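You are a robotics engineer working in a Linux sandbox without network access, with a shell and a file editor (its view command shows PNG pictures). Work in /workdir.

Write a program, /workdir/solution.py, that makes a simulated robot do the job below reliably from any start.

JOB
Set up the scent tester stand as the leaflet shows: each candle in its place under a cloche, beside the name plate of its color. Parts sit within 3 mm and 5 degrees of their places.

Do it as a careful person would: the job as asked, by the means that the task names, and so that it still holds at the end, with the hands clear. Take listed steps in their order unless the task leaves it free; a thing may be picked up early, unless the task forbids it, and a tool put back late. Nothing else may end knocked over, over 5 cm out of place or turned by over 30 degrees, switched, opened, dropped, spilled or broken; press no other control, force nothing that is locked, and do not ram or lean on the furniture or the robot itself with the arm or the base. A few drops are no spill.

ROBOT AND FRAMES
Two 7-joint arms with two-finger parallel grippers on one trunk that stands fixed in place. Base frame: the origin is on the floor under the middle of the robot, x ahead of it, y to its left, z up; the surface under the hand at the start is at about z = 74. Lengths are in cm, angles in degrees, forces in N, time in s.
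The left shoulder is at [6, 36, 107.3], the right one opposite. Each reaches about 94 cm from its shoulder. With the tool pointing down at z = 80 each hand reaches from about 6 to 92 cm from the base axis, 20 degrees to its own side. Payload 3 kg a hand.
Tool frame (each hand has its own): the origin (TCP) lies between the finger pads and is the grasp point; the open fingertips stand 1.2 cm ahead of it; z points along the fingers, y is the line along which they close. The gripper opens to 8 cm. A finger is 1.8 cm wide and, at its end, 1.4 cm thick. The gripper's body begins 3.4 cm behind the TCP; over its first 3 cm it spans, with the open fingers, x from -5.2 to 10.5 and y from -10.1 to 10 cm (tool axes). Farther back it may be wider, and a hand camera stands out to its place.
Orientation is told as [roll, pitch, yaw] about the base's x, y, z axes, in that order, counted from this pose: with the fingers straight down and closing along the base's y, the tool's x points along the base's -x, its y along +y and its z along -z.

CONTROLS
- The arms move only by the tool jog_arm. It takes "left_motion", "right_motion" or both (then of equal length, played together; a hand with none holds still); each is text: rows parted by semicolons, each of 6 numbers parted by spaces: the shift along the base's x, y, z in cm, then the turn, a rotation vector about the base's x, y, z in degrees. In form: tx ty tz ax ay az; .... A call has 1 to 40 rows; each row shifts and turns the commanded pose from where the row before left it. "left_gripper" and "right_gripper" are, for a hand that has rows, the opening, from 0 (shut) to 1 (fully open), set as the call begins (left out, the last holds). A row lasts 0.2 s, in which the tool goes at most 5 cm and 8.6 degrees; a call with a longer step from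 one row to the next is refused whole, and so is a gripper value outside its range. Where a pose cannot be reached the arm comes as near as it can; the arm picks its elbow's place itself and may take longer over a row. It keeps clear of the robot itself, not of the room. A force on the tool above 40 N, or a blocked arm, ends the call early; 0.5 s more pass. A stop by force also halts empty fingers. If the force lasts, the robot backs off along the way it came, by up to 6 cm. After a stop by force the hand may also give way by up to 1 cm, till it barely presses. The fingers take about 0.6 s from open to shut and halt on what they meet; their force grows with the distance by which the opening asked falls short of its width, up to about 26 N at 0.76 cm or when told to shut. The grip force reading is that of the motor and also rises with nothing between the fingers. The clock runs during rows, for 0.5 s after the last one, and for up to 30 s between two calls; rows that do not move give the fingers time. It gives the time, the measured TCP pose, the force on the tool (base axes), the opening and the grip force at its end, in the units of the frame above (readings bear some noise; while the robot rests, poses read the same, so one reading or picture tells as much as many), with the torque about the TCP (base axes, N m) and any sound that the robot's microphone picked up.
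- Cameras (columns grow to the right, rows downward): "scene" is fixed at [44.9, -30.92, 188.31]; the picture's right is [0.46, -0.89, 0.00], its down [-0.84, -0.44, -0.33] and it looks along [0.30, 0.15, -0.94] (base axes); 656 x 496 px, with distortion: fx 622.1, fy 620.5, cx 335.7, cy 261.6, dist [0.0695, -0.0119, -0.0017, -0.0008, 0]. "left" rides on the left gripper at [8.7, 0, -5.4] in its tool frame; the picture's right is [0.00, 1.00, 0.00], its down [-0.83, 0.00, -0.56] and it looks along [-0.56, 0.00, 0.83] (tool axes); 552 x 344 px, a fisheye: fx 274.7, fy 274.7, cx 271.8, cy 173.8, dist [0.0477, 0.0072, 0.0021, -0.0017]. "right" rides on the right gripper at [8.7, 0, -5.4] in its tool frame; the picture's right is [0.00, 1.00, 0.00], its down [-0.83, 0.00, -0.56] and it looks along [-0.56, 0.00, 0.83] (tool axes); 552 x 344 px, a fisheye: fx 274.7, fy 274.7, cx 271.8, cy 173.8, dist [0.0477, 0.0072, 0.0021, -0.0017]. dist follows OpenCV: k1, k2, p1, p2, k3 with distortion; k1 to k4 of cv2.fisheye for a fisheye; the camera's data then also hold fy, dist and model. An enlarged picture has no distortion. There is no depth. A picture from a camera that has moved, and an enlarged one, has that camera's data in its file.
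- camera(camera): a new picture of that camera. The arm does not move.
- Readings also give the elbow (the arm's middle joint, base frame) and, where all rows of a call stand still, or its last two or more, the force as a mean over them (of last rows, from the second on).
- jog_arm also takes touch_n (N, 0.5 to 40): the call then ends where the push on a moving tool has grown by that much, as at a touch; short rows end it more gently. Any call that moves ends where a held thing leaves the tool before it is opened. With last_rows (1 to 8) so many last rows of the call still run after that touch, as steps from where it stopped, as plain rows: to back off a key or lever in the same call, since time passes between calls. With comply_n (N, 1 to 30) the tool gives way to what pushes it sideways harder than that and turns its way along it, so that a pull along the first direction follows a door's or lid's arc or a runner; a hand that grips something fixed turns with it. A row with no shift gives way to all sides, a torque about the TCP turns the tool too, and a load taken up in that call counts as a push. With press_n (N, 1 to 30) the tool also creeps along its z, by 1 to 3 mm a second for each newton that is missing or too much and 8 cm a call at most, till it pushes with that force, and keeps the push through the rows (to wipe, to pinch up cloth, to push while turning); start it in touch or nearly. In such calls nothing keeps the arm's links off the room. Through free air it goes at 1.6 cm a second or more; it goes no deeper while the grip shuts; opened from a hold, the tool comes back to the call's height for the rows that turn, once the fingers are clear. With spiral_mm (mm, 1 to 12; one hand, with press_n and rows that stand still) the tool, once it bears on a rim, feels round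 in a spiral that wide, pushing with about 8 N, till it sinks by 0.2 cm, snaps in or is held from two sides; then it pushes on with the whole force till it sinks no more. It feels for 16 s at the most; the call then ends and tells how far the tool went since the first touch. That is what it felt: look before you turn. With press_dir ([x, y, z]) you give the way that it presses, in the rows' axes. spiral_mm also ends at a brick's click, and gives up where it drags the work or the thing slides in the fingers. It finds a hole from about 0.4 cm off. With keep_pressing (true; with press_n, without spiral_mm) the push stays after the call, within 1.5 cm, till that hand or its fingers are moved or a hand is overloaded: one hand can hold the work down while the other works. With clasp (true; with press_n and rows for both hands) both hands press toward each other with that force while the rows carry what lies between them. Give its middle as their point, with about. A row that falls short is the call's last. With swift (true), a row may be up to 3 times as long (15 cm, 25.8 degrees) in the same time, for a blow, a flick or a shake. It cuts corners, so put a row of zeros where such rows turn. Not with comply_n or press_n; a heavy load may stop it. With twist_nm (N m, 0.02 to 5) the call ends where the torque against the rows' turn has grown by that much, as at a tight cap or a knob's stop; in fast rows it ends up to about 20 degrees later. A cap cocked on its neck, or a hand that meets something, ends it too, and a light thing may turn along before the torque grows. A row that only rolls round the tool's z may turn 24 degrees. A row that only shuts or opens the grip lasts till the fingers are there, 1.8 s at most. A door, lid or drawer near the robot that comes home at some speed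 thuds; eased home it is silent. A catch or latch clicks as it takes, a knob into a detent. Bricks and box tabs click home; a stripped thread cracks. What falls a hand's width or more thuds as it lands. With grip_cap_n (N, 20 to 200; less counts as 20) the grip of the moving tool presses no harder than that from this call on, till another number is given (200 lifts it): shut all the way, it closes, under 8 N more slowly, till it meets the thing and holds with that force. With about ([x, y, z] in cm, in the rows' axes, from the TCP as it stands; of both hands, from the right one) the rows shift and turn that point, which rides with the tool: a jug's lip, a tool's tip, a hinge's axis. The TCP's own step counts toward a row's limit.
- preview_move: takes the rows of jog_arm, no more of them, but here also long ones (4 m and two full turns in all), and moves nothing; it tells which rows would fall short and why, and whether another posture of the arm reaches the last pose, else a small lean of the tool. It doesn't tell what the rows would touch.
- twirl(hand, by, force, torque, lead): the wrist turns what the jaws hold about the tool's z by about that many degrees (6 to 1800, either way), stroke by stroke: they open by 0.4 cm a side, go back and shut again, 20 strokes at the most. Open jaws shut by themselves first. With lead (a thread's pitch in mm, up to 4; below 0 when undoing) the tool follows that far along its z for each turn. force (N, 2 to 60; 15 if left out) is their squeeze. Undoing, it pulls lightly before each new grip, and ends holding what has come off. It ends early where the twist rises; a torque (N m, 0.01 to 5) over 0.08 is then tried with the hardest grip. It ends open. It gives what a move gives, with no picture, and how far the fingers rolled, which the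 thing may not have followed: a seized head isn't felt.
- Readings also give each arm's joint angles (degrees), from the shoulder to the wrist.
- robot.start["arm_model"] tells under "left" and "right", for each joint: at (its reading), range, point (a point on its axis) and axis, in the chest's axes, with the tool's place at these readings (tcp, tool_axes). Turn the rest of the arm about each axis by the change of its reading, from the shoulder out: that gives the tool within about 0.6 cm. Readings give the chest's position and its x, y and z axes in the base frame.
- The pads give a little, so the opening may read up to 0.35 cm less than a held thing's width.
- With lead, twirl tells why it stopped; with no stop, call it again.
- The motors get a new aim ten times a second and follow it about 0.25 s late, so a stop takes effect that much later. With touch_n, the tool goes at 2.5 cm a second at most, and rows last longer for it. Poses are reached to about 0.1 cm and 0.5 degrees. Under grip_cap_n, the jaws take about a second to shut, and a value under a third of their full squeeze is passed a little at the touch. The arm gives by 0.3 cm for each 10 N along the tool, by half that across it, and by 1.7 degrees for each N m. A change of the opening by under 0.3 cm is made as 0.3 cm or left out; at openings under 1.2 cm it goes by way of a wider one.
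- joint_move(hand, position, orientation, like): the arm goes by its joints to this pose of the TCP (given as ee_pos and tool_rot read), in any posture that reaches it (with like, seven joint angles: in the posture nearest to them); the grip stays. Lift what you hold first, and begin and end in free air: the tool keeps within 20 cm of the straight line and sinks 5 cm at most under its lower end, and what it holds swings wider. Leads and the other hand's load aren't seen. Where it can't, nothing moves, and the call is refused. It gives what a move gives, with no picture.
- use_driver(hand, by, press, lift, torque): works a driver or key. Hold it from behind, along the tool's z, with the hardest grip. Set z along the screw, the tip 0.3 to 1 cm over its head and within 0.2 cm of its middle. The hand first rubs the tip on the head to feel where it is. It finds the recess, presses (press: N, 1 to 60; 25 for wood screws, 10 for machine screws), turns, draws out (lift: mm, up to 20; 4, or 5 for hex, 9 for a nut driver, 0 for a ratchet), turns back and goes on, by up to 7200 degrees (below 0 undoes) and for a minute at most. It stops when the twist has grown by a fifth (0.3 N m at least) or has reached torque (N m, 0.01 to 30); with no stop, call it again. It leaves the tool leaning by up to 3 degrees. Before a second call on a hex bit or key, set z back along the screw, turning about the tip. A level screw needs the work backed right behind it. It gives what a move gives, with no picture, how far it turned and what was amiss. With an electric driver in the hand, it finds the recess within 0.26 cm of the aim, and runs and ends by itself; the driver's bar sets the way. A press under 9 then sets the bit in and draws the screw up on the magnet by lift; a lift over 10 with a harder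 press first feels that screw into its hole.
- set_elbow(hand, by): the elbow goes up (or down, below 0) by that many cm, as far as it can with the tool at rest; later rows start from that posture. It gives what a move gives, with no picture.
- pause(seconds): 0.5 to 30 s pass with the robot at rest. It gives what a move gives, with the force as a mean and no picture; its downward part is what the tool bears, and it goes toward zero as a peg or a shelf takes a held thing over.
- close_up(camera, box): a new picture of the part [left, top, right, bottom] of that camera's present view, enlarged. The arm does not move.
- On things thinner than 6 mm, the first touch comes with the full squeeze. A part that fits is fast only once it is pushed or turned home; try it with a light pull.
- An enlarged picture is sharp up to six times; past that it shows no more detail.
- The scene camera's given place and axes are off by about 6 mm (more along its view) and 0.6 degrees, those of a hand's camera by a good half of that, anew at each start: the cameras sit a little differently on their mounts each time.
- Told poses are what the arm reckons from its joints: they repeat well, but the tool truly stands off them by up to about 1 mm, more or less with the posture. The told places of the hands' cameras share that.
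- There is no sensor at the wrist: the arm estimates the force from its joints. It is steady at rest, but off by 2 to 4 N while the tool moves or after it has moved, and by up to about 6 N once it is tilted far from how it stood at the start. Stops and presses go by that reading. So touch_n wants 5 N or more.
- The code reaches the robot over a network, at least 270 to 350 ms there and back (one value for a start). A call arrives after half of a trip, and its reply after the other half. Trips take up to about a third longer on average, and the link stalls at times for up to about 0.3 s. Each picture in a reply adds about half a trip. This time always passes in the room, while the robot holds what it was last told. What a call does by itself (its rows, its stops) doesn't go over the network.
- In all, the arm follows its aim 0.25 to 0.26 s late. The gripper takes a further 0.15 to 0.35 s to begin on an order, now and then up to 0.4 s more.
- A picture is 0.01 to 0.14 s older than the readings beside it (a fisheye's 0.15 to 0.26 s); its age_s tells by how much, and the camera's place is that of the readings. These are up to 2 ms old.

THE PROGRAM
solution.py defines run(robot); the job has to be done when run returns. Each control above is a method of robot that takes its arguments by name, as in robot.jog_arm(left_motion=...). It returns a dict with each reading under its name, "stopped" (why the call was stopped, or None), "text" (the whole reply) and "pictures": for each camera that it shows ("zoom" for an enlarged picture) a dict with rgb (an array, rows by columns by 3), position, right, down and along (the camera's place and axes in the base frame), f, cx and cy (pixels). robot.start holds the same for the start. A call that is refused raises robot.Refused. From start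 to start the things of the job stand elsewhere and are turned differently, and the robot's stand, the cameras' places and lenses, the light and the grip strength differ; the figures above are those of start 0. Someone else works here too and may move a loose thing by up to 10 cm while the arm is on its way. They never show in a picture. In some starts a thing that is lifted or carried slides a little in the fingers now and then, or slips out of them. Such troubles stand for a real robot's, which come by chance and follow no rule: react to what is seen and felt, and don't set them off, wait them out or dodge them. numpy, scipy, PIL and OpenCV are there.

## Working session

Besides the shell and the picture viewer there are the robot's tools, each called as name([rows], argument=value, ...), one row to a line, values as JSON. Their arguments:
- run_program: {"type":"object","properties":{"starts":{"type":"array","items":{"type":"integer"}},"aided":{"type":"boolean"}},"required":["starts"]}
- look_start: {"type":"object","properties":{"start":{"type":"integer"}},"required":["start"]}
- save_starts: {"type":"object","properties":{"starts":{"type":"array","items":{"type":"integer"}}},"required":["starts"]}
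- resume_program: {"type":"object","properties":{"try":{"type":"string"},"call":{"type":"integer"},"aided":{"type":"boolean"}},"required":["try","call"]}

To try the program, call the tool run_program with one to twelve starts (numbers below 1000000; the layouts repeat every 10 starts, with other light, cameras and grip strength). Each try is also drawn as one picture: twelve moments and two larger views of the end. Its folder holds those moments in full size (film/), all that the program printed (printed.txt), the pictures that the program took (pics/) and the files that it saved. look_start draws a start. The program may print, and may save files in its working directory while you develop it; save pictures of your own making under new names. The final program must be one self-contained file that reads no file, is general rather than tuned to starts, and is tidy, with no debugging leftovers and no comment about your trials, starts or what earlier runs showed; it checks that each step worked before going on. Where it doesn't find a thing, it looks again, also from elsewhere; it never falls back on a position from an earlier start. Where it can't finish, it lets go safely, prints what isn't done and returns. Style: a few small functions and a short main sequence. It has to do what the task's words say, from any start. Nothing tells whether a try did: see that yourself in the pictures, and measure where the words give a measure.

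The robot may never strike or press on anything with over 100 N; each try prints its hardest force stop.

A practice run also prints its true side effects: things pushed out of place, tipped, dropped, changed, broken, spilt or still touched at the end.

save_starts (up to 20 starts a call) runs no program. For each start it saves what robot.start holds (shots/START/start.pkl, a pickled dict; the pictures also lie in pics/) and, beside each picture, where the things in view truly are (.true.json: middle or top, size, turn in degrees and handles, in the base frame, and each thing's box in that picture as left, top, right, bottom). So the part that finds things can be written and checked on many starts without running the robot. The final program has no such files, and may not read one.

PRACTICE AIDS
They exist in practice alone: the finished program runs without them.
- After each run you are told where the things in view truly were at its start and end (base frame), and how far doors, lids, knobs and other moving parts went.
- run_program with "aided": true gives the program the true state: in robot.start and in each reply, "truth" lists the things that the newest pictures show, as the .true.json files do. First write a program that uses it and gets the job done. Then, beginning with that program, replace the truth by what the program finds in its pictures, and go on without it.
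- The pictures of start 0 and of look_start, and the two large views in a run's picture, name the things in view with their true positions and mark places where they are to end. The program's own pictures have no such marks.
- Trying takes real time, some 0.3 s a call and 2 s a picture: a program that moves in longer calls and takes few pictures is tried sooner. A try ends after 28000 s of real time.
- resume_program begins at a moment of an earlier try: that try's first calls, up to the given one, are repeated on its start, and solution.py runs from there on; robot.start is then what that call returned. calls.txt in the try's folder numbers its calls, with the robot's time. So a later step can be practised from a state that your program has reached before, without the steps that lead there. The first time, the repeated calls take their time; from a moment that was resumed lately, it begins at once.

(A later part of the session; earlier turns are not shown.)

```bash
cd /workdir && cat src/a_geo.py src/b_fit.py
```

```text
"""Sets up the scent tester stand with two arms and their hand cameras. Lengths in cm, angles in degrees."""
from collections import namedtuple
from functools import lru_cache
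from itertools import islice, product

import cv2
import numpy as np
from scipy.spatial.transform import Rotation

# ---------------------------------------------------------------- poses

HANDS = ("left", "right")
UP = np.array([0.0, 0.0, 1.0])
DOWN = np.diag([-1.0, 1.0, -1.0])  # the tool's axes with its fingers straight down


def rot(axes, angles):
    return Rotation.from_euler(axes, angles, degrees=True).as_matrix()


def pose(place=(0, 0, 0), axes=np.eye(3)):
    T = np.eye(4)
    T[:3, :3], T[:3, 3] = axes, place
    return T


def flat(x, y, z, yaw=0.0):
    return pose((x, y, z), rot("z", yaw))


def twist(step):
    """The pose for a shift and a rotation vector."""
    return pose(step[:3], Rotation.from_rotvec(step[3:], degrees=True).as_matrix())


def shifted(T, by):
    return pose(T[:3, 3] + by, T[:3, :3])


def between(A, B):
    """Shift and rotation vector, in base axes, that take pose A to pose B."""
    return np.r_[B[:3, 3] - A[:3, 3], Rotation.from_matrix(B[:3, :3] @ A[:3, :3].T).as_rotvec(degrees=True)]


def moved(T, step):
    return pose(T[:3, 3] + step[:3], twist(step)[:3, :3] @ T[:3, :3])


def apply(T, points):
    return np.asarray(points) @ T[:3, :3].T + T[:3, 3]


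def yaw_of(T):
    return np.degrees(np.arctan2(T[1, 0], T[0, 0]))


def norm(v):
    return np.linalg.norm(v, axis=-1)


def unit(v):
    return v / (norm(v)[..., None] + 1e-12)


inv = np.linalg.inv

# ---------------------------------------------------------------- the kit
# A part's origin is the middle of its foot; seen from the stand's front, x runs right, y back and z up.
# A solid is a row: middle, half sizes, 1 if it is an upright cylinder.


def block(x, y, z):
    lo, hi = np.transpose([x, y, z])
    return np.r_[(lo + hi) / 2, (hi - lo) / 2, 0]


def drum(radius, z):
    return np.r_[0, 0, np.mean(z), radius, radius, (z[1] - z[0]) / 2, 1]


def loop(points):
    return list(zip(points, np.roll(points, -1, axis=0)))


def oblong(x, y, z, dx, dy):
    return np.array([(x + a * dx / 2, y + b * dy / 2, z) for a, b in ((-1, -1), (1, -1), (1, 1), (-1, 1))])


def ring(x, y, z, radius, n=20):
    a = np.arange(n) * 2 * np.pi / n
    radius *= 1 + (np.pi / n) ** 2 / 3
    return np.c_[x + radius * np.cos(a), y + radius * np.sin(a), np.full(n, z)]


def prism(outline, by):
    outline = np.array(outline, float)
    return loop(outline) + loop(outline + by) + list(zip(outline, outline + by))


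def lathe(profile):
    """Points and normals of the surface that a profile of (radius, height) sweeps about z."""
    (r, z), (dr, dz) = ((profile[1:] + profile[:-1]) / 2).T, unit(np.diff(profile, axis=0)).T
    out = unit(ring(0, 0, 0, 1, 72))[:, None]
    return [(a[:, None] * out + b[:, None] * UP).reshape(-1, 3) for a, b in ((r, z), (dz, -dr))]


def arc(z, radius, rise, first, last):
    a = np.radians(np.linspace(first, last, 28))
    return np.c_[radius * np.cos(a), z + rise * np.sin(a)]


class Shape:
    """Solids, which hide things and are kept clear of, and edges and round faces, which are fitted to pictures."""

    def __init__(self, solids, lines=(), profile=(), piece=1.2, faint=0.05):
        self.solids, self.faint = np.array(solids), faint
        self.skin = lathe(np.reshape(profile, (-1, 2)))
        self.pieces = []
        for a, b in lines:
            cuts = np.linspace(a, b, int(np.ceil(norm(b - a) / piece)) + 1)
            self.pieces += zip(cuts[:-1], cuts[1:])
        self.pieces = np.reshape(self.pieces, (-1, 2, 3))


def slab(dx, dy, dz, marks=(), piece=1.2):
    lines = prism(oblong(0, 0, 0, dx, dy), (0, 0, dz)) + [line for mark in marks for line in loop(mark)]
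    return Shape([block((-dx / 2, dx / 2), (-dy / 2, dy / 2), (0, dz))], lines, piece=piece)


def pot(radius, height, rings):
    lines = [line for r, z in [(radius, 0), (radius, height), *rings] for line in loop(ring(0, 0, z, r))]
    return Shape([drum(radius, (0, height))], lines, np.linspace((radius, 0), (radius, height), 8))


GROOVE = np.array([12.0, 2.2, 0.5])  # where the right side's foot stands in the base
WELL = np.array([0.0, -8.6, 1.0])  # where the cup stands in the base
LEDGE = (0, -9.5, 1.6)  # where the base has room for the header to wait
STEPS = ((0, -5.0, 4.0), (0, 1.72, 8.8))  # where the tiers lie on a side
NOTCH = (0, 6.6, 14.9)  # where the header's foot is on a side
SLOT = np.array([2.8, 0, 0.4])  # where the right plate stands in a tier
DISH = np.array([8.3, 0, 0.8])  # where the right candle stands in a tier

SIDE_OUTLINE = [(-8, 0), (-8, 4), (-6.07, 4), (-6.07, 5.4), (-3.95, 5.4), (-3.95, 4), (-1.44, 4), (-1.44, 8.8),
                (0.67, 8.8), (0.67, 10.2), (2.78, 10.2), (2.78, 8.8), (5.1, 8.8), (5.1, 18), (6.2, 18),
                (6.2, 16.3), (7, 16.3), (7, 18), (8, 18), (8, 0)]
SHAPES = {
    "base": slab(28, 22.4, 1.6, [oblong(x, GROOVE[1], 1.6, 1, 16.1) for x in (-12, 12)]
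                 + [ring(0, WELL[1], 1.6, 1.9)], piece=2.0),
    "side": Shape([block((-0.45, 0.45), y, (0, z)) for y, z in (
        ((-8, 8), 4), ((-6.07, -3.95), 5.4), ((-1.44, 8), 8.8), ((0.67, 2.78), 10.2), ((5.1, 8), 16.3),
        ((5.1, 6.2), 18), ((7, 8), 18))], prism([(-0.45, y, z) for y, z in SIDE_OUTLINE], (0.9, 0, 0))),
    "tier": slab(27, 5.8, 1.2, [mark for s in (-1, 1) for mark in (
        oblong(12 * s, 0, 1.2, 1, 2.3), oblong(SLOT[0] * s, 0, 1.2, 4.5, 0.44), ring(DISH[0] * s, 0, 1.2, 2, 16))]),
    "header": slab(27, 0.6, 4.6),
    "plate": slab(4.4, 0.3, 4, piece=0.7),
    "candle": pot(1.9, 2.4, [(1.83, 2.4), (1.9, 0.72), (1.9, 1.92)]),
    "cup": pot(1.8, 3, [(1.53, 3)]),
    "cloche": Shape([drum(2.45, (0, 3.8)), drum(2, (3.8, 4.4)), drum(1.3, (4.4, 4.85)), drum(0.77, (4.85, 6.55))],
                    loop(ring(0, 0, 0, 2.43, 24)),
                    np.r_[np.linspace((2.43, 0), (2.43, 2.7), 9), arc(2.95, 2.43, 1.9, 0, 80),
                          arc(5.8, 0.77, 0.77, -55, 90)], faint=0.03),
    "side rack": slab(10, 18, 1.4),
    "plate rack": slab(12.6, 7.6, 1.2),
    "header rack": slab(28.4, 3.2, 1.6),
    "table": Shape([block((-99, 99), (-99, 99), (-9, 0))]),
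}


class Part:
    def __init__(self, kind, T=None, colour=None, shape=None):
        self.kind, self.T, self.colour = kind, T, colour
        self.shape = shape or SHAPES[kind]
        self.name = f"{colour} {kind}" if colour else kind
        self.round = kind in ("candle", "cloche", "cup")

    def points(self, T=None):
        return apply(self.T if T is None else T, np.r_[self.shape.pieces[:, 0], self.shape.skin[0][::41]])


class Solids:
    """The solids of some parts, as they stand."""

    def __init__(self, parts):
        rows = [(apply(p.T, s[:3]), p.T[:3, :3], s[3:6], s[6], p.kind != "cloche")
                for p in parts for s in p.shape.solids]
        self.middle, self.axes, self.half, self.round, self.opaque = (np.array(column) for column in zip(*rows))

    def local(self, points):
        return (np.reshape(points, (1, -1, 3)) - self.middle[:, None]) @ self.axes

    def distances(self, points):
        """Signed distance from each solid to each point."""
        p = self.local(points)
        q = np.abs(p) - self.half[:, None]
        drums = self.round > 0
        q[drums, :, 0] = np.hypot(p[drums, :, 0], p[drums, :, 1]) - self.half[drums, :1]
        q[drums, :, 1] = -99
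        return norm(np.maximum(q, 0)) + np.minimum(q.max(-1), 0)

    def distance(self, points):
        return self.distances(points).min(0)

    def room(self, balls):
        """The room between each solid and some balls."""
        return (self.distances(balls[:, :3]) - balls[:, 3]).min(1)

    def hide(self, eye, points, shrink=0.03):
        """Which points lie behind a solid, seen from the eye."""
        start = self.local(eye)
        ray = self.local(points) - start + 1e-9
        half = self.half[:, None] - shrink
        a, b = (-half - start) / ray, (half - start) / ray
        enter, leave = np.minimum(a, b).max(-1), np.maximum(a, b).min(-1)
        square, lead = (ray[..., :2] ** 2).sum(-1), -(ray * start)[..., :2].sum(-1)
        root = np.sqrt(np.maximum(lead ** 2 - square * ((start[..., :2] ** 2).sum(-1) - half[..., 0] ** 2), 0))
        drums = self.round[:, None] > 0
        enter = np.where(drums, np.maximum(enter, (lead - root) / square), enter)
        leave = np.where(drums, np.minimum(leave, (lead + root) / square), leave)
        return ((0 < enter) & (enter < leave) & (enter < 1))[self.opaque].any(0)


# ---------------------------------------------------------------- fitting the kit's edges to pictures


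class View:
    """A picture, the pose T of its camera, and the hands that may hide things in it."""

    def __init__(self, hand, picture, mount=np.eye(4), screens=()):
        self.hand, self.lens, self.screens = hand, picture, list(screens)
        self.told = pose(picture["position"], np.transpose([picture[k] for k in ("right", "down", "along")]))
        self.T = self.told @ mount
        self.image = cv2.GaussianBlur(picture["rgb"].astype(np.float32), (0, 0), 0.8)

    def project(self, points):
        lens, p = self.lens, apply(inv(self.T), points)
        if lens.get("model") == "fisheye":
            r = norm(p[..., :2]) + 1e-9
            t = np.arctan2(r, p[..., 2])
            scale = t * np.polyval([*lens["dist"][::-1], 1], np.minimum(t * t, 1.7)) / r
        else:
            scale = 1 / np.maximum(p[..., 2], 1e-3)
        return p[..., :2] * scale[..., None] * [lens["f"], lens.get("fy", lens["f"])] + [lens["cx"], lens["cy"]]

    def holds(self, pixels, margin=3):
        return ((pixels > margin) & (pixels < np.array(self.image.shape[1::-1]) - 1 - margin)).all(-1)

    def sample(self, pixels, image=None):
        image = self.image if image is None else image
        rows = np.clip(pixels, -9, 9999).astype(np.float32).reshape(len(pixels), -1, 2)
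        values = cv2.remap(image, rows, None, cv2.INTER_LINEAR, borderMode=cv2.BORDER_REPLICATE)
        return values.reshape(pixels.shape[:-1] + image.shape[2:])


def outline(part, eye):
    """Short pieces of a part's edges, and of its round faces where they turn away from the eye."""
    points, normals = part.shape.skin
    rays = unit(points - apply(inv(part.T), eye))
    grazing = np.flatnonzero(np.abs((rays * normals).sum(-1)) < 0.06)
    grazing = grazing[np.unique(np.round(points[grazing] / 0.5), axis=0, return_index=True)[1]]
    along = 0.2 * np.cross(normals[grazing], rays[grazing])
    return apply(part.T, np.r_[part.shape.pieces, np.stack([points[grazing] - along, points[grazing] + along], 1)])


def find_edges(view, part, solids, reach):
    """For each piece in sight: its middle, the direction across it, and the offsets and strengths of edges near it."""
    pieces = outline(part, view.T[:3, 3])
    ends = view.project(pieces)
    shown = view.holds(ends).all(-1) & (norm(ends[:, 1] - ends[:, 0]) > 1.5)
    shown[shown] = ~solids.hide(view.T[:3, 3], pieces[shown].mean(1))
    if not shown.any():
        return np.zeros((0, 3)), np.zeros((0, 3)), np.zeros((0, PEAKS)), np.zeros((0, PEAKS))
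    pieces, middle = pieces[shown], pieces[shown].mean(1)
    line = view.project(np.linspace(pieces[:, 0], pieces[:, 1], 9, axis=1)[:, 1:-1])
    normal = unit(line[:, -1] - line[:, 0]) @ [[0, 1], [-1, 0]]
    slope = ((view.project(middle[:, None] + 0.01 * np.eye(3)) - view.project(middle)[:, None]) * normal[:, None]).sum(-1)
    scale = 100 * norm(slope)[:, None]
    width = int(reach * np.median(scale)) + PEAKS
    steps = np.arange(-width, width + 1.0)
    profile = view.sample(line[:, :, None] + steps[:, None] * normal[:, None, None]).mean(1)
    change = norm((profile[:, 2:] - profile[:, :-2]) / (profile[:, 2:] + profile[:, :-2] + 30))
    before, here, after = change[:, :-2], change[:, 1:-1], change[:, 2:]
    offset = (steps[2:-2] + (after - before) / (2 * np.maximum(2 * here - before - after, 1e-9))) / scale
    strength = (here > before) * (here >= after) * here ** 2 / (here ** 2 + part.shape.faint ** 2)
    best = np.argsort(-strength / (1 + (offset / reach) ** 2), axis=1)[:, :PEAKS]
    sharp = BLUR / (0.7 * BLUR + 0.35 / scale)
    return middle, sharp * unit(slope), sharp * np.take_along_axis(offset, best, 1), np.take_along_axis(strength, best, 1)


def best_step(J, offset, strength, so_far, reach, starts):
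    """The step that brings most pieces onto edges, by narrowing robust least squares from several starts."""
    steps = np.random.default_rng(0).normal(size=(starts, J.shape[1])) * np.linspace(0, 1.5, starts)[:, None]
    for width in np.geomspace(max(reach / 5, BLUR), BLUR, 10):
        miss = offset - (steps @ J.T)[..., None]
        belief = strength * np.exp(-0.5 * np.minimum(miss / width, 9) ** 2)
        support = belief.sum(-1)
        weight = belief / (support[..., None] + 0.3) / width ** 2
        A = (J.T * weight.sum(-1)[:, None]) @ J + np.eye(J.shape[1])
        steps = np.linalg.solve(A, ((weight * offset).sum(-1) @ J - so_far)[..., None])[..., 0]
    best = np.argmax(np.log(support + 0.3).sum(-1) - 0.5 * norm(steps + so_far) ** 2)
    return steps[best], np.minimum(support[best], 1)


def fit(freedoms, parts, views, others=(), reach=1.0):
    """Moves parts and cameras till the parts' edges lie on those in the views. Gives the share that does, by part.

    A freedom is (things, spread) for things that each move alike in their own axes, or (things, spread, pivot)
    for things that move as one. The spread says how far each shift and turn may be expected to go.
    """
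    so_far = np.zeros(6 * len(freedoms))
    for reach, starts in ((reach, 100), (min(reach, 0.4), 1), (0.2, 1)):
        rows, owners = [], []
        for view in views:
            solids = Solids([*parts, *others, *view.screens])
            for part in parts:
                middle, across, offset, strength = find_edges(view, part, solids, reach)
                J = np.zeros((len(middle), len(freedoms), 6))
                for k, (things, spread, *pivot) in enumerate(freedoms):
                    for thing in {part, view} & set(things):
                        T = pivot[0] if pivot else thing.T
                        turn = np.radians(np.cross(middle - T[:3, 3], across))
                        J[:, k] = np.c_[across @ T[:3, :3], turn @ T[:3, :3]] * spread * (1 if thing is part else -1)
                rows.append((J.reshape(len(J), len(so_far)), offset, strength))
                owners += [part] * len(J)
        if not owners:
            return dict.fromkeys(parts, 0.0)
        step, support = best_step(*map(np.concatenate, zip(*rows)), so_far, reach, starts)
        so_far += step
        for (things, spread, *pivot), u in zip(freedoms, step.reshape(-1, 6)):
            for thing in things:
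                T = pivot[0] if pivot else thing.T
                thing.T = T @ twist(u * spread) @ inv(T) @ thing.T
    owned = {part: support[[owner is part for owner in owners]] for part in parts}
    return {part: values.sum() / (len(values) + 4) for part, values in owned.items()}


PEAKS = 6  # edges kept for each piece
BLUR = 0.05  # how far off an edge a piece may lie and still count
```

```bash
cd /workdir && cat src/c_search.py src/d_arm.py
```

```text
# ---------------------------------------------------------------- searching the table

CELL = 0.4
GRID = np.stack(np.meshgrid(np.arange(53, 98, CELL), np.arange(-85, 65, CELL), [0.0], indexing="ij"), -1)[:, :, 0]
TINTS = {  # log of red to green, of blue to green and of green, each against the table's grey
    "base": (0.3, -0.25, -0.6), "tier": (0.2, -0.35, 0.42), "header": (-0.07, -0.1, -0.95),
    "purple": (0.28, 0.42, -0.1), "green": (-0.3, -0.54, 0.15), "yellow": (0.18, -0.95, 0.4), "pink": (0.43, 0.04, 0.1)}
FOOT = {"side": 0.5, "header": 0.6, "plate": 0.6}  # how high these stand in their racks
LEVELS = {"base": [1.5], "tier": [1.1], "candle": [2.3], "header": [2, 4], "plate": [0.8, 3.7]}
YAWS = {"base": range(-180, 180, 4), "tier": range(-90, 90, 3), "side": (-96, -90, -84),
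        "header": range(-108, -71, 6), "plate": range(-120, -59, 15)}


def in_sight(view, points):
    pixels = view.project(points)
    return pixels, view.holds(pixels) & ~Solids(view.screens).hide(view.T[:3, 3], points).reshape(points.shape[:-1])


def likeness(view, tint, table):
    """For each pixel, how near its colour is to a tint."""
    logs = np.log(view.image + 4)
    pixels, shown = in_sight(view, GRID[::3, ::3] + table * UP)
    samples = view.sample(pixels, logs)[shown]
    grey = samples[np.argsort(np.abs(samples[:, 0] - samples[:, 2]))[:len(samples) // 2]]
    miss = (logs - np.median(grey, 0)) @ [[1, 0, 0], [-1, -1, 1], [0, 1, 0]] - tint
    return np.exp(-0.5 * norm(miss / [0.1, 0.07 + 0.2 * abs(tint[1]), 0.4]) ** 2).astype(np.float32)


def colour_scores(part, views, table, yaws):
    """For each yaw and place, how well the part's colour fills its body and stays out of its surroundings."""
    images = [likeness(view, TINTS[part.colour or part.kind], table) for view in views]
    steps = np.arange(-45, 46) * CELL
    patch = np.stack(np.meshgrid(steps, steps, [0.0], indexing="ij"), -1)[:, :, 0]
    scores = np.zeros((len(yaws), *GRID.shape[:2]))
    for level in LEVELS[part.kind]:
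        sights = [in_sight(view, GRID + (table + FOOT.get(part.kind, 0) + level) * UP) for view in views]
        votes = sum(view.sample(pixels, image) * shown for view, image, (pixels, shown) in zip(views, images, sights))
        votes = votes / (sum(shown for _, shown in sights) + 0.3)
        for score, yaw in zip(scores, yaws):
            upright = Solids([Part(part.kind, flat(0, 0, -level, yaw))])
            upright.half[:, 2] += 3 * (len(LEVELS[part.kind]) == 1)
            away = upright.distance(patch).reshape(patch.shape[:2])
            inside, around = away < 0.2, (away > 0.5) & (away < 1.7)
            score += cv2.filter2D(votes, -1, inside / inside.sum() - around / around.sum(), borderType=0)
    return scores / len(LEVELS[part.kind])


def edge_scores(part, views, table, yaw):
    """For each place, how well the pictures' edges run along the outline of a part that stands there."""
    scores, counts = np.zeros((2, *GRID.shape[:2]))
    for view in views:
        dy, dx = np.gradient(np.log(view.image + 15), axis=(0, 1))
        xx, xy, yy = (cv2.GaussianBlur(a.sum(-1), (0, 0), 0.8) for a in (dx * dx, dx * dy, dy * dy))
        grain = np.dstack([yy - xx, -2 * xy]) / (xx + yy + part.shape.faint ** 2)[..., None]
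        shown = in_sight(view, GRID + (table + 3) * UP)[1]
        for i, j in product(*(range(0, size, 20) for size in scores.shape)):
            tile = np.s_[i:i + 20, j:j + 20]
            if shown[tile].any():
                middle = GRID[tile].mean((0, 1))
                pieces = outline(Part(part.kind, flat(*middle[:2], table + FOOT.get(part.kind, 0), yaw)), view.T[:3, 3])
                run = np.diff(view.project(pieces), axis=1)[:, 0]
                angle, weight = 2 * np.arctan2(run[:, 1], run[:, 0]), shown[tile] * norm(run).sum()
                found = view.sample(view.project(GRID[tile][:, :, None] - middle + pieces.mean(1)), grain)
                scores[tile] += weight * (found * np.c_[np.cos(angle), np.sin(angle)]).sum(-1).mean(-1)
                counts[tile] += weight
    return scores / (counts + 30)


@lru_cache(1)
def score_map(kind, colour, views, table):
    """For each place, the best score of a kind of part and the yaw that gives it."""
    part, yaws = Part(kind, colour=colour), YAWS.get(kind, [-90])
    if kind in LEVELS:
        scores = colour_scores(part, views, table, yaws)
    else:
        scores = np.array([edge_scores(part, views, table, yaw) for yaw in yaws])
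    return scores.max(0), np.take(yaws, scores.argmax(0))


def search(part, views, table, others=(), near=None):
    """Poses that the part may have, likeliest first, with their scores; only clear of others and near a point."""
    best, yaw = map(np.copy, score_map(part.kind, part.colour, tuple(views), table))
    if near is not None:
        best[norm((GRID - near)[..., :2]) > 14] = -1
    if others:
        best[Solids(others).distance(GRID + (table + 1) * UP).reshape(best.shape) < 1.5] = -1
    while best.max() > 0:
        spot = np.unravel_index(best.argmax(), best.shape)
        yield flat(*GRID[spot][:2], table + FOOT.get(part.kind, 0), yaw[spot]), best[spot]
        best[norm(GRID - GRID[spot]) < 3] = -1


# ---------------------------------------------------------------- the arms

SHOULDER = {"left": np.array([6, 36, 107.3]), "right": np.array([6, -36, 107.3])}
UPPER_ARM, FOREARM, SPAN = 32.66, 39.28, 71.6
CAMERA = np.array([8.7, 0, -5.4])  # in the tool's axes
GAZE = np.array([-0.42, 0, 0.907])  # the middle of the camera's view that the fingers leave free


def aimed(place, yaw=0.0, pitch=0.0):
    """A tool pose that points down, or by the pitch away from its camera's side."""
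    return pose(place, rot("yz", (-pitch, yaw)) @ DOWN)


def bearing(T):
    """A tool pose as place, lean and yaw, in which it can be blended with another without winding up the wrist."""
    x, y, z, w = Rotation.from_matrix(T[:3, :3] @ DOWN).as_quat(canonical=True)
    yaw = 2 * np.degrees(np.arctan2(z, w))
    return np.r_[T[:3, 3], Rotation.from_matrix(rot("z", -yaw) @ T[:3, :3] @ DOWN).as_rotvec(degrees=True)[:2], yaw]


def blend(A, B, shares):
    a, b = bearing(A), bearing(B)
    return [pose(c[:3], rot("z", c[5]) @ twist([0, 0, 0, *c[3:5], 0])[:3, :3] @ DOWN)
            for c in a + np.outer(shares, b - a)]


def joints(hand, T):
    """Elbow, wrist centre and the direction from it to the tool's axis, for a raised elbow."""
    z = T[:3, 2]
    forearm = unit(T[:3, 3] - 20.7 * z - SHOULDER[hand])
    for _ in range(3):
        out = unit(forearm - (forearm @ z) * z)
        wrist = T[:3, 3] - 20.7 * z - 8.8 * out
        length, line = norm(wrist - SHOULDER[hand]), unit(wrist - SHOULDER[hand])
        along = min((length ** 2 + UPPER_ARM ** 2 - FOREARM ** 2) / (2 * length), UPPER_ARM)
        elbow = SHOULDER[hand] + along * line + np.sqrt(UPPER_ARM ** 2 - along ** 2) * unit(UP - line[2] * line)
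        forearm = unit(wrist - elbow)
    return elbow, wrist, out


def wrist_turn(hand, T):
    ahead = joints(hand, T)[1] - SHOULDER[hand]
    return abs(bearing(T)[5] - np.degrees(np.arctan2(ahead[1], ahead[0])))


def reaches(hand, T, spare=0.3):
    elbow, wrist, out = joints(hand, T)
    forearm = unit(wrist - elbow)
    return (28 < norm(wrist - SHOULDER[hand]) < SPAN - spare and wrist[0] > 30 and forearm @ T[:3, 2] < 0.95
            and T[:3, 2] @ unit(UP - forearm[2] * forearm) < -0.15 and wrist_turn(hand, T) < 145)


def drawn_in(hand, T):
    """The pose, brought nearer to the shoulder if it is out of reach."""
    for _ in range(4):
        line = joints(hand, T)[1] - SHOULDER[hand]
        T = shifted(T, -max(norm(line) - SPAN, 0) * unit(line * [1, 1, 0]))
    return T


@lru_cache(None)
def gripper(gap):
    """The hand's shape for an opening, and balls (x, y, z, radius) that fill it."""
    fingers = [block((-0.9, 0.9), sorted(side * (gap / 2 + np.array(y))), z) for side in (-1, 1) for y, z in (
        ((0, 1.45), (-0.7, 1.2)), ((1, 2.1), (-1.6, -0.7)), ((1.2, 2.7), (-3.4, -1.6)))]
    body = [block((-2.3, 2.3), (-10.2, 10.2), (-10.5, -3.4)), block((-5.3, -2.3), (-1.9, 1.9), (-8, -4.1)),
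            block((7, 11.3), (-1.5, 1.5), (-8.2, -4.5)), block((2.3, 7), (-1, 1), (-9.5, -7))]
    balls = [(*box[:3] + spot, r) for boxes, r in ((fingers, 0.3), (body, 0.9)) for box in boxes for spot in product(
        *(np.linspace(r - half, half - r, int(np.ceil((half - r) / r)) + 1) for half in box[3:6]))]
    balls += [(0, 0, z, 4.7) for z in (-13, -17, -21)] + [(0, 7, -13, 2.8), (0, -8, -10, 2.2)]
    return Shape(fingers + body + [drum(4.7, (-26, -10.5))]), np.array(balls)


def arm_balls(hand, T, gap):
    """Balls that fill the hand and the arm."""
    elbow, wrist, out = joints(hand, T)
    fork, back = np.cross(T[:3, 2], out), unit(elbow - wrist)
    links = [wrist + a * back + b * fork for a in (0, 6, 12, 18) for b in (0, 7.8)] + [wrist + 4.4 * out]
    links += [*np.linspace(wrist + 22 * back, elbow, 4), *np.linspace(elbow, SHOULDER[hand], 5)]
    balls = gripper(round(gap, 1))[1]
    return np.r_[np.c_[apply(T, balls[:, :3]), balls[:, 3]], np.c_[links, np.full(len(links), 5.4)]]


def apart(balls, others):
    return (norm(balls[:, None, :3] - others[:, :3]) - balls[:, 3:] - others[:, 3]).min()


class Arms:
    def __init__(self, robot):
        self.robot, self.readings = robot, robot.start
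        self.mount = {hand: np.eye(4) for hand in HANDS}  # from a camera's told pose to its true one
        self.lens = {hand: View(hand, robot.start["pictures"][hand]) for hand in HANDS}
        self.seat = {hand: inv(self.tool(hand)) @ self.lens[hand].told for hand in HANDS}

    def tool(self, hand):
        return pose(self.readings[f"{hand}_ee_pos"], rot("xyz", self.readings[f"{hand}_tool_rot"]) @ DOWN)

    def gap(self, hand):
        return self.readings[f"{hand}_finger_gap"]

    def balls(self, hand):
        return arm_balls(hand, self.tool(hand), self.gap(hand))

    def part(self, hand, T=None):
        return Part("hand", self.tool(hand) if T is None else T, shape=gripper(round(max(self.gap(hand), 0), 1))[0])

    def follow(self, hand, poses, gap=None, **options):
        """Takes the tool through the poses, one a row. Tells whether it got to the last without a stop."""
        if gap is not None:
            options[f"{hand}_gripper"] = float(np.clip(gap / 8, 0, 1))
        poses = [self.tool(hand), *poses]
        rows = [" ".join(f"{v:.4f}" for v in between(A, B)) for A, B in zip(poses, poses[1:])]
        for k in range(0, len(rows), 40):
            self.readings = self.robot.jog_arm(**{f"{hand}_motion": ";".join(rows[k:k + 40])}, **options)
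            if self.readings["stopped"]:
                return False
        miss = between(self.tool(hand), poses[-1])
        return norm(miss[:3]) < 0.6 and norm(miss[3:]) < 3

    def glide(self, hand, *stops, pace=3.0, **options):
        """Goes straight from stop to stop, easing in and out, by at most pace cm a row."""
        poses = [self.tool(hand)]
        for stop in stops:
            way = bearing(stop) - bearing(poses[-1])
            rows = int(1.6 * max(norm(way[:3]) / pace, (norm(way[3:5]) + abs(way[5])) / min(8, 4 * pace))) + 1
            poses += blend(poses[-1], stop, np.sin(np.linspace(0, np.pi / 2, rows + 1)[1:]) ** 2)
        return self.follow(hand, [drawn_in(hand, T) for T in poses[1:]], **options)

    def set_gap(self, hand, gap, **options):
        self.follow(hand, [self.tool(hand)] * 7, gap, **options)
        return self.gap(hand)

    def shut(self, hand):
        self.follow(hand, [self.tool(hand)], 0)
        return self.gap(hand)

    def look(self, hand, at=None):
        """A picture from a hand, enlarged round some points if they are given."""
        screens = [self.part(each) for each in HANDS]
        if at is None:
            return View(hand, self.robot.camera(camera=hand)["pictures"][hand], self.mount[hand], screens)
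        lens = self.lens[hand]
        lens.T = self.tool(hand) @ self.seat[hand] @ self.mount[hand]
        pixels, size = lens.project(at), np.array(lens.image.shape[1::-1])
        low, high = np.clip(pixels.min(0) - 20, 0, size - 60), np.clip(pixels.max(0) + 20, 60, size)
        reply = self.robot.close_up(camera=hand, box=[int(v) for v in (*low, *high)])
        return View(hand, reply["pictures"]["zoom"], self.mount[hand], screens)
```

```bash
cd /workdir && cat src/e_bench.py src/f_plan.py
```

```text
# ---------------------------------------------------------------- knowing what stands where

HOME = {"left": aimed((48, 50, 108)), "right": aimed((48, -60, 108))}
STATIONS = {"left": (44, 24, 4, -15), "right": (-14, -33, -52, -71)}
OTHER = {"left": "right", "right": "left"}
COLOURS = ("green", "purple", "pink", "yellow")

# How far a pose may be off: shifts along and turns about its own axes.
LOOSE = np.array([0.5, 0.5, 0.03, 0.1, 0.1, 3])
RACKED = np.array([0.4, 0.4, 0.05, 0.3, 0.3, 3])
HELD = np.array([0.4, 0.1, 0.4, 1.2, 4, 1])  # in the tool's axes
CLAMPED = np.array([0.4, 0.05, 0.4, 0.2, 4, 0.25])  # the same, for a board that is held by its faces
PLACED = np.array([0.2, 0.2, 0.2, 1, 1, 1])
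STAND = np.array([0.15, 0.15, 0.08, 0, 0, 0.3])
PLAY = np.array([0.03, 0.03, 0.02, 0.15, 0.15, 0.1])
MOUNT = np.array([0.3, 0.3, 0.4, 0.4, 0.4, 0.4])
SLOP = np.array([0.06, 0.06, 0.06, 0.06, 0.06, 0.06])
SEEN = 0.35  # a part is there if this share of its edges is


class Trouble(Exception):
    """A step went wrong, and may be tried again."""


class Stuck(Exception):
    """The job can't go on."""


def viewing(target, yaw, pitch, distance):
    """The tool pose whose camera looks at a point."""
    T = aimed(target, yaw, pitch)
    return shifted(T, -T[:3, :3] @ (distance * GAZE + CAMERA))


class Bench(Arms):
    def __init__(self, robot):
        super().__init__(robot)
        self.table = 74.0
        self.parts = []  # all that has been found
        self.stand = []  # the base and the parts in place on it
        self.load = None  # the part that a hand holds, and the plan for it

    def around(self, *without):
        return [Part("table", pose(self.table * UP))] + [part for part in self.parts if part not in without]

    def way(self, hand, T, load=None):
        """Stops on the way to a pose: up, across above everything, and down."""
        here = self.tool(hand)
        points = gripper(8.0)[1][:, :3] if load is None else apply(inv(here), load.points())
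        ends = [shifted(P, max(self.table + 22.5 - min(apply(P, points)[:, 2].min(), P[2, 3] - 2), 0) * UP)
                for P in (here, T)]
        return [*ends, T]

    def travel(self, hand, T, load=None, **options):
        if not self.glide(hand, *self.way(hand, T, load), pace=4.5 if load is None else 2.5, **options):
            raise Trouble(f"the {hand} hand was held up on its way")

    def go_home(self, hand):
        if norm(between(self.tool(hand), HOME[hand])) > 2:
            self.travel(hand, HOME[hand])

    def visit(self, hand, T, **options):
        self.go_home(OTHER[hand])
        self.travel(hand, drawn_in(hand, T), **options)
        return self.look(hand)

    def overview(self, near=None):
        """Pictures from a row of places over the table, or from those near a point."""
        return [self.visit(hand, aimed((58, y, 106)), gap=8) for hand in HANDS for y in STATIONS[hand]
                if near is None or abs(y - near[1]) < 30]

    def circle(self, hand, target):
        """Pictures of a point from several sides."""
        turn = 1 if hand == "right" else -1
        return [self.visit(hand, viewing(target, yaw * turn, pitch, 32), gap=8)
                for yaw, pitch in ((-25, -15), (25, -25), (80, -10), (30, 18))]

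    def refit(self, part, views, reach=1.2):
        """Fits a part that stands by itself, and gives the share of its edges that is seen."""
        cameras = [view.T for view in views]
        freedoms = [([part], RACKED if part.kind in FOOT else LOOSE)] + [([view], SLOP) for view in views]
        share = fit(freedoms, [part], views, self.around(part), reach)[part]
        for view, T in zip(views, cameras):
            view.T = T
        return share

    def find(self, part, views, near=None):
        """Searches the views for a part, and takes the likeliest pose if its edges are there."""
        others, best = [p for p in self.parts if p is not part and "rack" not in p.kind], (0, part.T)
        for T, score in islice(search(part, views, self.table, others, near), 2):
            for turn in (0, 180) if part.kind == "base" else (0,):
                part.T = T @ flat(0, 0, 0, turn)
                share = self.refit(part, sorted(views, key=lambda view: norm(view.T[:3, 3] - T[:3, 3]))[:6])
                if share > SEEN and score > 0.15 and share * score > best[0]:
                    best = (share * score, part.T)
        part.T = best[1]
        return best[0] > 0

    def find_again(self, part):
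        """Looks for a part round its last place, then from other sides, then all over the table."""
        near = part.T[:3, 3] * [1, 1, 0] + self.table * UP
        views = self.overview(near)
        if not self.find(part, views, near):
            views += self.circle("left" if near[1] > 0 else "right", near)
            if not self.find(part, views, near) and not self.find(part, views + self.overview()):
                raise Stuck(f"the {part.name} is not to be seen")

    def add(self, part, views):
        """Finds a part for the first time; if need be with more pictures, which are added to the views."""
        for hand, y in (("right", -45), ("left", 20), ("right", -15), (None, None)):
            if self.find(part, views):
                self.parts.append(part)
                return part
            if hand:
                views += self.circle(hand, np.array([72, y, self.table + 4]))
        raise Stuck(f"no {part.name} is to be seen")

    def calibrate(self, base, views):
        """Learns from pictures of the base how the cameras sit on the hands, and how high the table is."""
        for hand in HANDS[::-1]:
            views += self.circle(hand, base.T[:3, 3])
        mine = [[view for view in views if view.hand == hand] for hand in HANDS]
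        fit([([base], np.array([0.5, 0.5, 0.2, 0, 0, 1]))] + [(group, MOUNT) for group in mine], [base], views, reach=1.5)
        self.mount = {hand: inv(group[0].told) @ group[0].T for hand, group in zip(HANDS, mine)}
        self.table = base.T[2, 3]

    def survey(self):
        """Finds the whole kit, and the racks that hold some of it."""
        views = self.overview()
        self.stand = [self.add(Part("base"), views)]
        self.calibrate(self.stand[0], views)
        for kind, colour in [("tier", None)] * 2 + list(product(["candle"], COLOURS)):
            self.add(Part(kind, colour=colour), views)
        for kind, colours in (("header", [None]), ("side", [None] * 2), ("plate", COLOURS)):
            racked = [self.add(Part(kind, colour=colour), views) for colour in colours]
            middle = np.mean([part.T for part in racked], 0)
            self.parts.append(Part(f"{kind} rack", flat(*middle[:2, 3], self.table, yaw_of(middle))))
        for kind in ["cup"] + ["cloche"] * 4:
            self.add(Part(kind), views)

    def kit(self, kind, colour=None):
        return [part for part in self.parts if (part.kind, part.colour) == (kind, colour) and part not in self.stand]

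    def viewpoint(self, hand, part, tools):
        """Where a hand sees most of a part, from another side than the other hand, which is to take these poses."""
        worker = np.concatenate([arm_balls(OTHER[hand], T, 8) for T in tools])
        worker = worker[worker[:, 3] > 0.5][::2]
        points, solids = part.points(), Solids(self.around())
        screens = Solids(self.around(part) + [self.part(OTHER[hand], tools[0])])
        target, options = points.mean(0), []
        for yaw, pitch, distance in product(range(-120, 121, 20), (10, 25, 40), (25, 33)):
            T = viewing(target, yaw, pitch, distance)
            if reaches(hand, T):
                eye = apply(T, CAMERA)
                across = norm(np.cross(unit(eye - target), unit(apply(tools[0], CAMERA) - target)))
                options.append((np.mean(~screens.hide(eye, points)) * (0.6 + across) - distance / 80, T))
        for _, T in sorted(options, key=lambda option: -option[0]):
            stops = self.way(hand, T)
            passed = [arm_balls(hand, P, 8) for P in [T, *blend(*stops[:2], (1, 0.75, 0.5, 0.25))]]
            if all(solids.room(balls).min() > 2.5 and apart(balls[::2], worker) > 3 for balls in passed):
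                return T
        raise Trouble(f"the {hand} hand has no view of the {part.name}")

    def measure(self, part, hand, supports, *freedom):
        """Fits a part at a hand, and with the other hand's help the parts of the stand that are to bear it."""
        views, freedoms = [self.look(hand)], [([part], *freedom)]
        if supports:
            near = part.points()
            views.append(self.look(OTHER[hand], np.concatenate([near + step for step in np.r_[np.eye(3), -np.eye(3)] * 4])))
            freedoms += [(self.stand, STAND, self.stand[0].T)] + [([view], SLOP) for view in views]
            freedoms += [([support], PLAY) for support in supports if support.kind != "base"]
        fitted = [part, *supports]
        return fit(freedoms, fitted, views, self.around(*fitted), 1.5)


# ---------------------------------------------------------------- choosing grips and places

# A hold: the tool's yaw on the part, the width between the pads, their x and y, and the height of the fingertips.
Hold = namedtuple("Hold", "yaw width x y tips cost drop", defaults=(0, 0))
HOLDS = {
    "side": [Hold(90, 0.9, 0, y, 7, (1.7 - y) / 2) for y in (1.7, 0.3)],
    "tier": [Hold(0, 5.8, x, 0, 0.3, abs(x) / 5) for x in (0, -2, 2, -4, 4)],
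    "header": [Hold(yaw, 0.6, 0, 0, 2.4) for yaw in (0, 180)],
    "plate": [Hold(yaw, 0.3, 0, 0, 2.5) for yaw in (0, 180)] + [Hold(90, 4.4, 0, 0, 2.4), Hold(90, 4.4, 0, 0, 3.45, 3, 0.7)],
    "candle": [Hold(0, 3.8, 0, 0, 0.8)],
    "cloche": [Hold(0, 1.54, 0, 0, 5.05)],
    "cup": [Hold(0, 3.6, 0, 0, 1.2)],
}
PINCH = Hold(0, 0.6, 12.2, 0, 2.2)  # on the near end of a header that is too far off for upright fingers
PITCHES = (0, 10, -10, 18, -18, 25, -25, 30, 35)
Plan = namedtuple("Plan", "cost hand hold gap grip start end")  # start and end are turns of the part, in its own axes


def about(point, axis, angle):
    return pose(point) @ pose(axes=rot(axis, angle)) @ pose(-np.array(point))


def turns(part):
    """The turns that leave a part looking the same."""
    return [flat(0, 0, 0, yaw) for yaw in range(0, 360, 15 if part.round else 180 if part.kind == "tier" else 360)]


def leans():
    """The header as it will lie between leaning pads, which press it a little to the back wall of its rack."""
    return [pose((0, 0.15, 0)) @ about((0, 0, 3.15), "x", angle) for angle in range(12, 30)]


def above(T, height):
    return shifted(T, height * UP)


def strain(hand, T, gap, solids):
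    """What it costs to bring a hand down to a pose and up again; inf if it can't be done."""
    if not reaches(hand, T, 0.1):
        return np.inf
    room = np.inf
    for height in (0, 1.5, 4, 8, 12):
        room = np.minimum(room, solids.room(arm_balls(hand, drawn_in(hand, above(T, height)), gap)))
        if room.min() < 0.04:
            return np.inf
    return (np.maximum(1 - room, 0) ** 2).sum() + wrist_turn(hand, T) / 300 + (not reaches(hand, T, 0.35))


def easiest(hand, T, options, grip, gap, solids):
    """Of some turns of a part at a pose, the one at which a grip costs least, and that cost."""
    costs = [strain(hand, T @ turn @ grip, gap, solids) + 30 * (1 - turn[2, 2]) for turn in options]
    return options[np.argmin(costs)], min(costs)


def takes(bench, part, start, without=()):
    """The ways to take a part that stands at a pose, the easiest first."""
    far = part.kind == "header" and start[0, 3] > 88
    solids, found = Solids(bench.around(part, *without) + [Part(part.kind, start)]), []
    for hand, hold, pitch in product(HANDS, [PINCH] if far else HOLDS[part.kind], [0] if far else PITCHES):
        height = hold.tips + 1.2 * np.cos(np.radians(pitch)) + 0.9 * abs(np.sin(np.radians(pitch)))
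        grip, gap = aimed((hold.x, hold.y, height), hold.yaw, pitch), max(hold.width + 0.8, 2.5 if far else 2)
        turn, cost = easiest(hand, start, leans() if far else turns(part), grip, gap, solids)
        if cost < np.inf:
            found.append(Plan(cost + hold.cost + abs(pitch) / 15, hand, hold, gap, grip, turn, None))
    return sorted(found, key=lambda plan: plan.cost)


def plan_move(bench, part, ways, end):
    """Of some ways to take a part, the easiest to bring it to a pose with, or None."""
    best = None
    for plan in ways:
        if best is None or plan.cost < best.cost:
            T = above(end, plan.hold.drop)
            solids = Solids(bench.around(part) + [Part(part.kind, T)])
            turn, cost = easiest(plan.hand, T, turns(part), plan.grip, plan.gap, solids)
            if plan.cost + cost < (best.cost if best else np.inf):
                best = plan._replace(cost=plan.cost + cost, end=turn)
    return best


def free_places(bench, part, keep_off=()):
    """Poses on the table with room all round for a part, the nearest first."""
    middle, solids = bench.stand[0].T[1, 3], Solids([*bench.around(part)[1:], *keep_off])
    places = []
    for x, y, yaw in product(range(59, 80, 3), np.arange(-58, 56, 2) + middle, (0,) if part.round else (0, 180, -90)):
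        T = flat(x, y, bench.table, yaw)
        points = part.points(T)[::3]
        room = solids.distance(points).min()
        if room > 2 and points[:, 0].min() > 56 and np.abs(points[:, 1] - middle).max() < 62:
            places.append((norm(T[:2, 3] - part.T[:2, 3]) - 10 * min(room, 6), T))
    return [T for _, T in sorted(places, key=lambda place: place[0])][::3]
```

```bash
cd /workdir && cat src/g_job.py
```

```text
# ---------------------------------------------------------------- handling

ENTRY = {"side": 1.1, "tier": 1.4, "header": 3.1, "plate": 0.8, "candle": 0.5, "cloche": 2.5, "cup": 0.6}  # depth of seat
PUSH = {"side": 12, "tier": 12, "header": 12}  # force that ends a descent, if not the gentle one
GENTLE = 8


def near(part, goal, beside, off=0.3):
    """Whether all of a part's foot is no more than so far beside, and so far above or below, where it belongs."""
    foot = part.shape.pieces[part.shape.pieces[:, 0, 2] == 0, 0]
    miss = apply(part.T, foot) - apply(goal, foot)
    return norm(miss[:, :2]).max() < beside and np.abs(miss[:, 2]).max() < off


def holds(bench, plan):
    return max(plan.hold.width - 0.5, 0.08) < bench.gap(plan.hand) < plan.hold.width + 0.4


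def check_held(bench, part, plan, supports=()):
    """Finds where the part now sits in the fingers."""
    pivot = 2 if plan.hold is PINCH else 1 if supports or part.round else 0.1  # one camera can't tell a board's
    spread = (CLAMPED if plan.hold.width < 1 else HELD) * [1, 1, 1, 1, pivot, 1]
    if not holds(bench, plan) or bench.measure(part, plan.hand, supports, spread, bench.tool(plan.hand))[part] < SEEN:
        raise Trouble(f"the {part.name} is not in the fingers")


def ease_out(bench, header, hand):
    """Raises the pinched header's far end, then its near end. It rights itself in the pads as it leaves the rack."""
    tool, corner = bench.tool(hand), (13.5, 0, 1.1)
    poses = [header.T @ about(corner, "y", angle) @ inv(header.T) @ tool for angle in np.linspace(0, 9, 6)[1:]]
    for back, up in [(0, 0.4)] * 2 + [(0.15, 0.2)] * 4 + [(0.4, 0.8)] * 3:
        poses.append(shifted(poses[-1], header.T[:3, :3] @ [0, -back, up]))
    bench.follow(hand, poses)


def pick(bench, part, plan):
    """Looks at a part, takes it and lifts it."""
    hand, before = plan.hand, part.T
    view = bench.visit(hand, above(part.T @ plan.start @ plan.grip, 12), gap=plan.gap,
                       grip_cap_n=30 if part.kind in ("side", "tier") else 20)
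    if bench.refit(part, [view]) < SEEN or not near(part, before, 1):
        raise Trouble(f"the {part.name} is not where it was")
    T = part.T @ plan.start @ plan.grip
    if not (bench.glide(hand, above(T, 3.5), pace=1.5)
            and bench.glide(hand, T, pace=0.4, **{} if plan.hold is PINCH else {"touch_n": GENTLE})):
        raise Trouble(f"the fingers met something at the {part.name}")
    if bench.shut(hand) < max(plan.hold.width - 0.5, 0.08):
        raise Trouble(f"the fingers missed the {part.name}")
    if plan.hold is PINCH:
        ease_out(bench, part, hand)
    bench.glide(hand, above(bench.tool(hand), 2), above(bench.tool(hand), 6), pace=1)
    part.T, bench.load = bench.tool(hand) @ inv(plan.grip), (part, plan)
    check_held(bench, part, plan)


def carry(bench, part, hand, goal, far=False, **options):
    """Moves a hand so that its part comes to a pose."""
    grip = inv(part.T) @ bench.tool(hand)
    try:
        return bench.travel(hand, drawn_in(hand, goal @ grip), part) if far else bench.glide(hand, goal @ grip, **options)
    finally:
        part.T = bench.tool(hand) @ inv(grip)


def release(bench, plan):
    bench.set_gap(plan.hand, plan.gap)
    bench.load, tool = None, bench.tool(plan.hand)
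    bench.glide(plan.hand, above(tool, 3), above(tool, 10), pace=1)


def set_down(bench, part, plan, place):
    """Stands the held part on the table; one that is held by its end comes down on its other end first."""
    hand, goal = plan.hand, place @ plan.end @ about((13.5, 0, 0), "y", -3 * (plan.hold is PINCH))
    carry(bench, part, hand, above(goal, 5), far=True)
    check_held(bench, part, plan)
    carry(bench, part, hand, above(goal, 1), pace=1)
    carry(bench, part, hand, above(goal, -0.6), pace=0.15, touch_n=GENTLE)
    release(bench, plan)
    part.T = place


def insert(bench, part, plan, seat, supports):
    """Brings the held part over its seat, lines it up by both cameras, lowers it and lets go once it is home."""
    hand, entry = plan.hand, ENTRY[part.kind]

    def goal(height=0.0):
        return above(seat() @ plan.end, height)

    carry(bench, part, hand, goal(entry + 2.5), far=True)
    tool = goal() @ inv(part.T) @ bench.tool(hand)
    tools = [tool, bench.tool(hand), above(tool, 10)]
    bench.travel(OTHER[hand], bench.viewpoint(OTHER[hand], Part(part.kind, goal(entry / 2)), tools), gap=8)
    for _ in range(4):
        for _ in range(4):
            check_held(bench, part, plan, supports)
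            if near(part, goal(entry + 0.5), 0.2, 0.35):
                break
            carry(bench, part, hand, goal(entry + 0.5), pace=0.5, touch_n=GENTLE)
        carry(bench, part, hand, goal(entry + 0.3), pace=0.2)
        carry(bench, part, hand, goal(plan.hold.drop or -0.3), pace=0.2, touch_n=PUSH.get(part.kind, GENTLE))
        check_held(bench, part, plan, supports)
        if near(part, goal(plan.hold.drop), 0.3, min(entry * 0.6, 0.45)):
            break
        carry(bench, part, hand, above(part.T, entry + 0.6), pace=0.5)
    else:
        raise Trouble(f"the {part.name} does not go home")
    release(bench, plan)
    part.T = seat()
    if bench.measure(part, hand, supports, PLACED)[part] < SEEN or not near(part, seat(), 0.3):
        raise Trouble(f"the {part.name} does not sit right")


def let_go(bench):
    """Stands what a hand still holds on the table, and takes both hands out of the way."""
    if bench.load and holds(bench, bench.load[1]):
        part, plan = bench.load
        carry(bench, part, plan.hand, above(part.T, 4), pace=1)
        bench.go_home(OTHER[plan.hand])
        for place in free_places(bench, part):
            if onward := plan_move(bench, part, [plan], place):
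                set_down(bench, part, onward, place)
                break
    bench.load = None
    for hand in HANDS:
        if bench.gap(hand) < 7.5:
            bench.set_gap(hand, bench.gap(hand) + 0.8)
        bench.go_home(hand)


def persist(bench, part, step):
    """Repeats a step till it says that it is done; after trouble the part is looked for anew."""
    for _ in range(6):
        try:
            if step():
                return
        except Trouble as trouble:
            print(f"Trying again: {trouble}.")
            let_go(bench)
            bench.find_again(part)
    raise Stuck(f"the {part.name} could not be moved")


def ways_to_take(bench, part):
    """The ways to take a part; loose things that leave the hand no room are moved first."""
    if not takes(bench, part, part.T):
        loose = [other for other in bench.parts if other.round and other is not part and other not in bench.stand]
        for plan in takes(bench, part, part.T, loose)[:1]:
            T = part.T @ plan.start @ plan.grip
            for other in loose:
                if strain(plan.hand, T, plan.gap, Solids([other])) == np.inf:
                    put_aside(bench, other, keep_off=[bench.part(plan.hand, above(T, height)) for height in (0, -4, -8)])
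    return takes(bench, part, part.T)


def put_aside(bench, part, places=(), keep_off=(), then=None):
    """Moves a part to one of some places or to a free one; if asked, to one from where it can go on to a pose."""
    def step():
        ways = ways_to_take(bench, part)
        for place in [*places, *free_places(bench, part, keep_off)]:
            plan = plan_move(bench, part, ways, place)
            if plan and (then is None or plan_move(bench, part, takes(bench, part, place), then)):
                pick(bench, part, plan)
                set_down(bench, part, plan, place)
                return True
        raise Stuck(f"there is no way to move the {part.name}")
    persist(bench, part, step)


def install(bench, part, seat, supports):
    """Puts a part in its seat, which is a function of the supports as they stand."""
    def step():
        plan = plan_move(bench, part, ways_to_take(bench, part), seat())
        if plan is None:
            return put_aside(bench, part, then=seat())
        pick(bench, part, plan)
        insert(bench, part, plan, seat, supports)
        return True
    persist(bench, part, step)
    bench.stand.append(part)
    return part


def slide_base(bench, base):
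    """Clears the way and draws the base, by its round well, square to the robot and near enough for both arms."""
    def sweep(y):
        near, square = flat(66.8, y, bench.table, yaw_of(base.T)), flat(66.8, y, bench.table, -90)
        return [moved(A, between(A, B) * share) for A, B in ((base.T, near), (near, square))
                for share in np.linspace(0, 1, int(norm(between(A, B)) / 0.8) + 2)[1:]]

    def in_way(poses):
        swept = Solids([Part("base", T) for T in poses])
        return [p for p in bench.around(base)[1:] if swept.distance(p.points()).min() < (1 if p.round else 0.4)]

    def step():
        poses = min((sweep(base.T[1, 3] + dy) for dy in (0, -1, 1, -2, 2, -3)),
                    key=lambda poses: sum(1 if p.round else 99 for p in in_way(poses)))
        for part in in_way(poses):
            put_aside(bench, part, keep_off=[Part("base", T) for T in [base.T, *poses[::4], poses[-1]]])
        solids, passed = Solids(bench.around(base)), (base.T, poses[len(poses) // 2], poses[-1])
        hooks = [(hand, aimed(WELL + [0, 0, 1.4], yaw)) for hand in HANDS for yaw in range(0, 360, 30)]
        hand, hook = min(hooks, key=lambda h: sum(strain(h[0], T @ h[1], 1, solids) for T in passed))
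        view = bench.visit(hand, above(base.T @ hook, 15), gap=0, grip_cap_n=200)
        if bench.refit(base, [view]) < SEEN or not near(base, passed[0], 1):
            raise Trouble("the base is not where it was")
        if not (bench.glide(hand, above(base.T @ hook, 3)) and bench.glide(hand, base.T @ hook, pace=0.2, touch_n=GENTLE)):
            raise Trouble("the fingers missed the base's well")
        bench.set_gap(hand, 2)
        bench.follow(hand, [T @ hook for T in sweep(poses[-1][1, 3])])
        base.T = bench.tool(hand) @ inv(hook)
        base.T = flat(*base.T[:2, 3], bench.table, yaw_of(base.T))
        bench.set_gap(hand, 0)
        bench.glide(hand, above(bench.tool(hand), 4), pace=1)
        if bench.refit(base, [bench.visit(hand, viewing(base.T[:3, 3], 0, 0, 30), gap=8)], 2) < SEEN:
            raise Trouble("the base did not follow")
        return near(base, poses[-1], 1)
    persist(bench, base, step)


# ---------------------------------------------------------------- the job


def on(support, place):
    return lambda: support.T @ pose(place)


def across(sides, place):
    """A seat that spans the same place on the left and on the right side."""
    def seat():
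        left, right = (apply(side.T, place) for side in sides)
        return flat(*(left + right) / 2, np.degrees(np.arctan2(*(right - left)[1::-1])))
    return seat


def assemble(bench):
    bench.survey()
    base, header = bench.stand[0], bench.kit("header")[0]
    slide_base(bench, base)
    put_aside(bench, header, [base.T @ pose(LEDGE)])  # once the sides stand, the arm can't get at the header's rack
    sides = [install(bench, side, on(base, GROOVE * [x, 1, 1]), [base])
             for x, side in zip((-1, 1), sorted(bench.kit("side"), key=lambda part: -part.T[1, 3]))]
    lower, upper = (install(bench, tier, across(sides, step), [base, *sides]) for tier, step in zip(bench.kit("tier"), STEPS))
    install(bench, header, across(sides, NOTCH), [upper, *sides])
    places = {"green": (lower, 1), "purple": (lower, -1), "pink": (upper, 1), "yellow": (upper, -1)}
    for kind, place in (("plate", SLOT), ("candle", DISH)):
        for colour, (tier, x) in places.items():
            install(bench, bench.kit(kind, colour)[0], on(tier, place * [x, 1, 1]), [base, tier])
    for tier, x in places.values():
        cloche = min(bench.kit("cloche"), key=lambda part: norm(part.T[:3, 3] - base.T[:3, 3]))
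        install(bench, cloche, on(tier, (DISH[0] * x, 0, 1.2)), [base, tier])
    install(bench, bench.kit("cup")[0], on(base, WELL), [base, lower])


def run(robot):
    bench = Bench(robot)
    try:
        assemble(bench)
        print("The stand is set up.")
    except (Trouble, Stuck) as trouble:
        print(f"Not finished: {trouble}.")
    let_go(bench)
```

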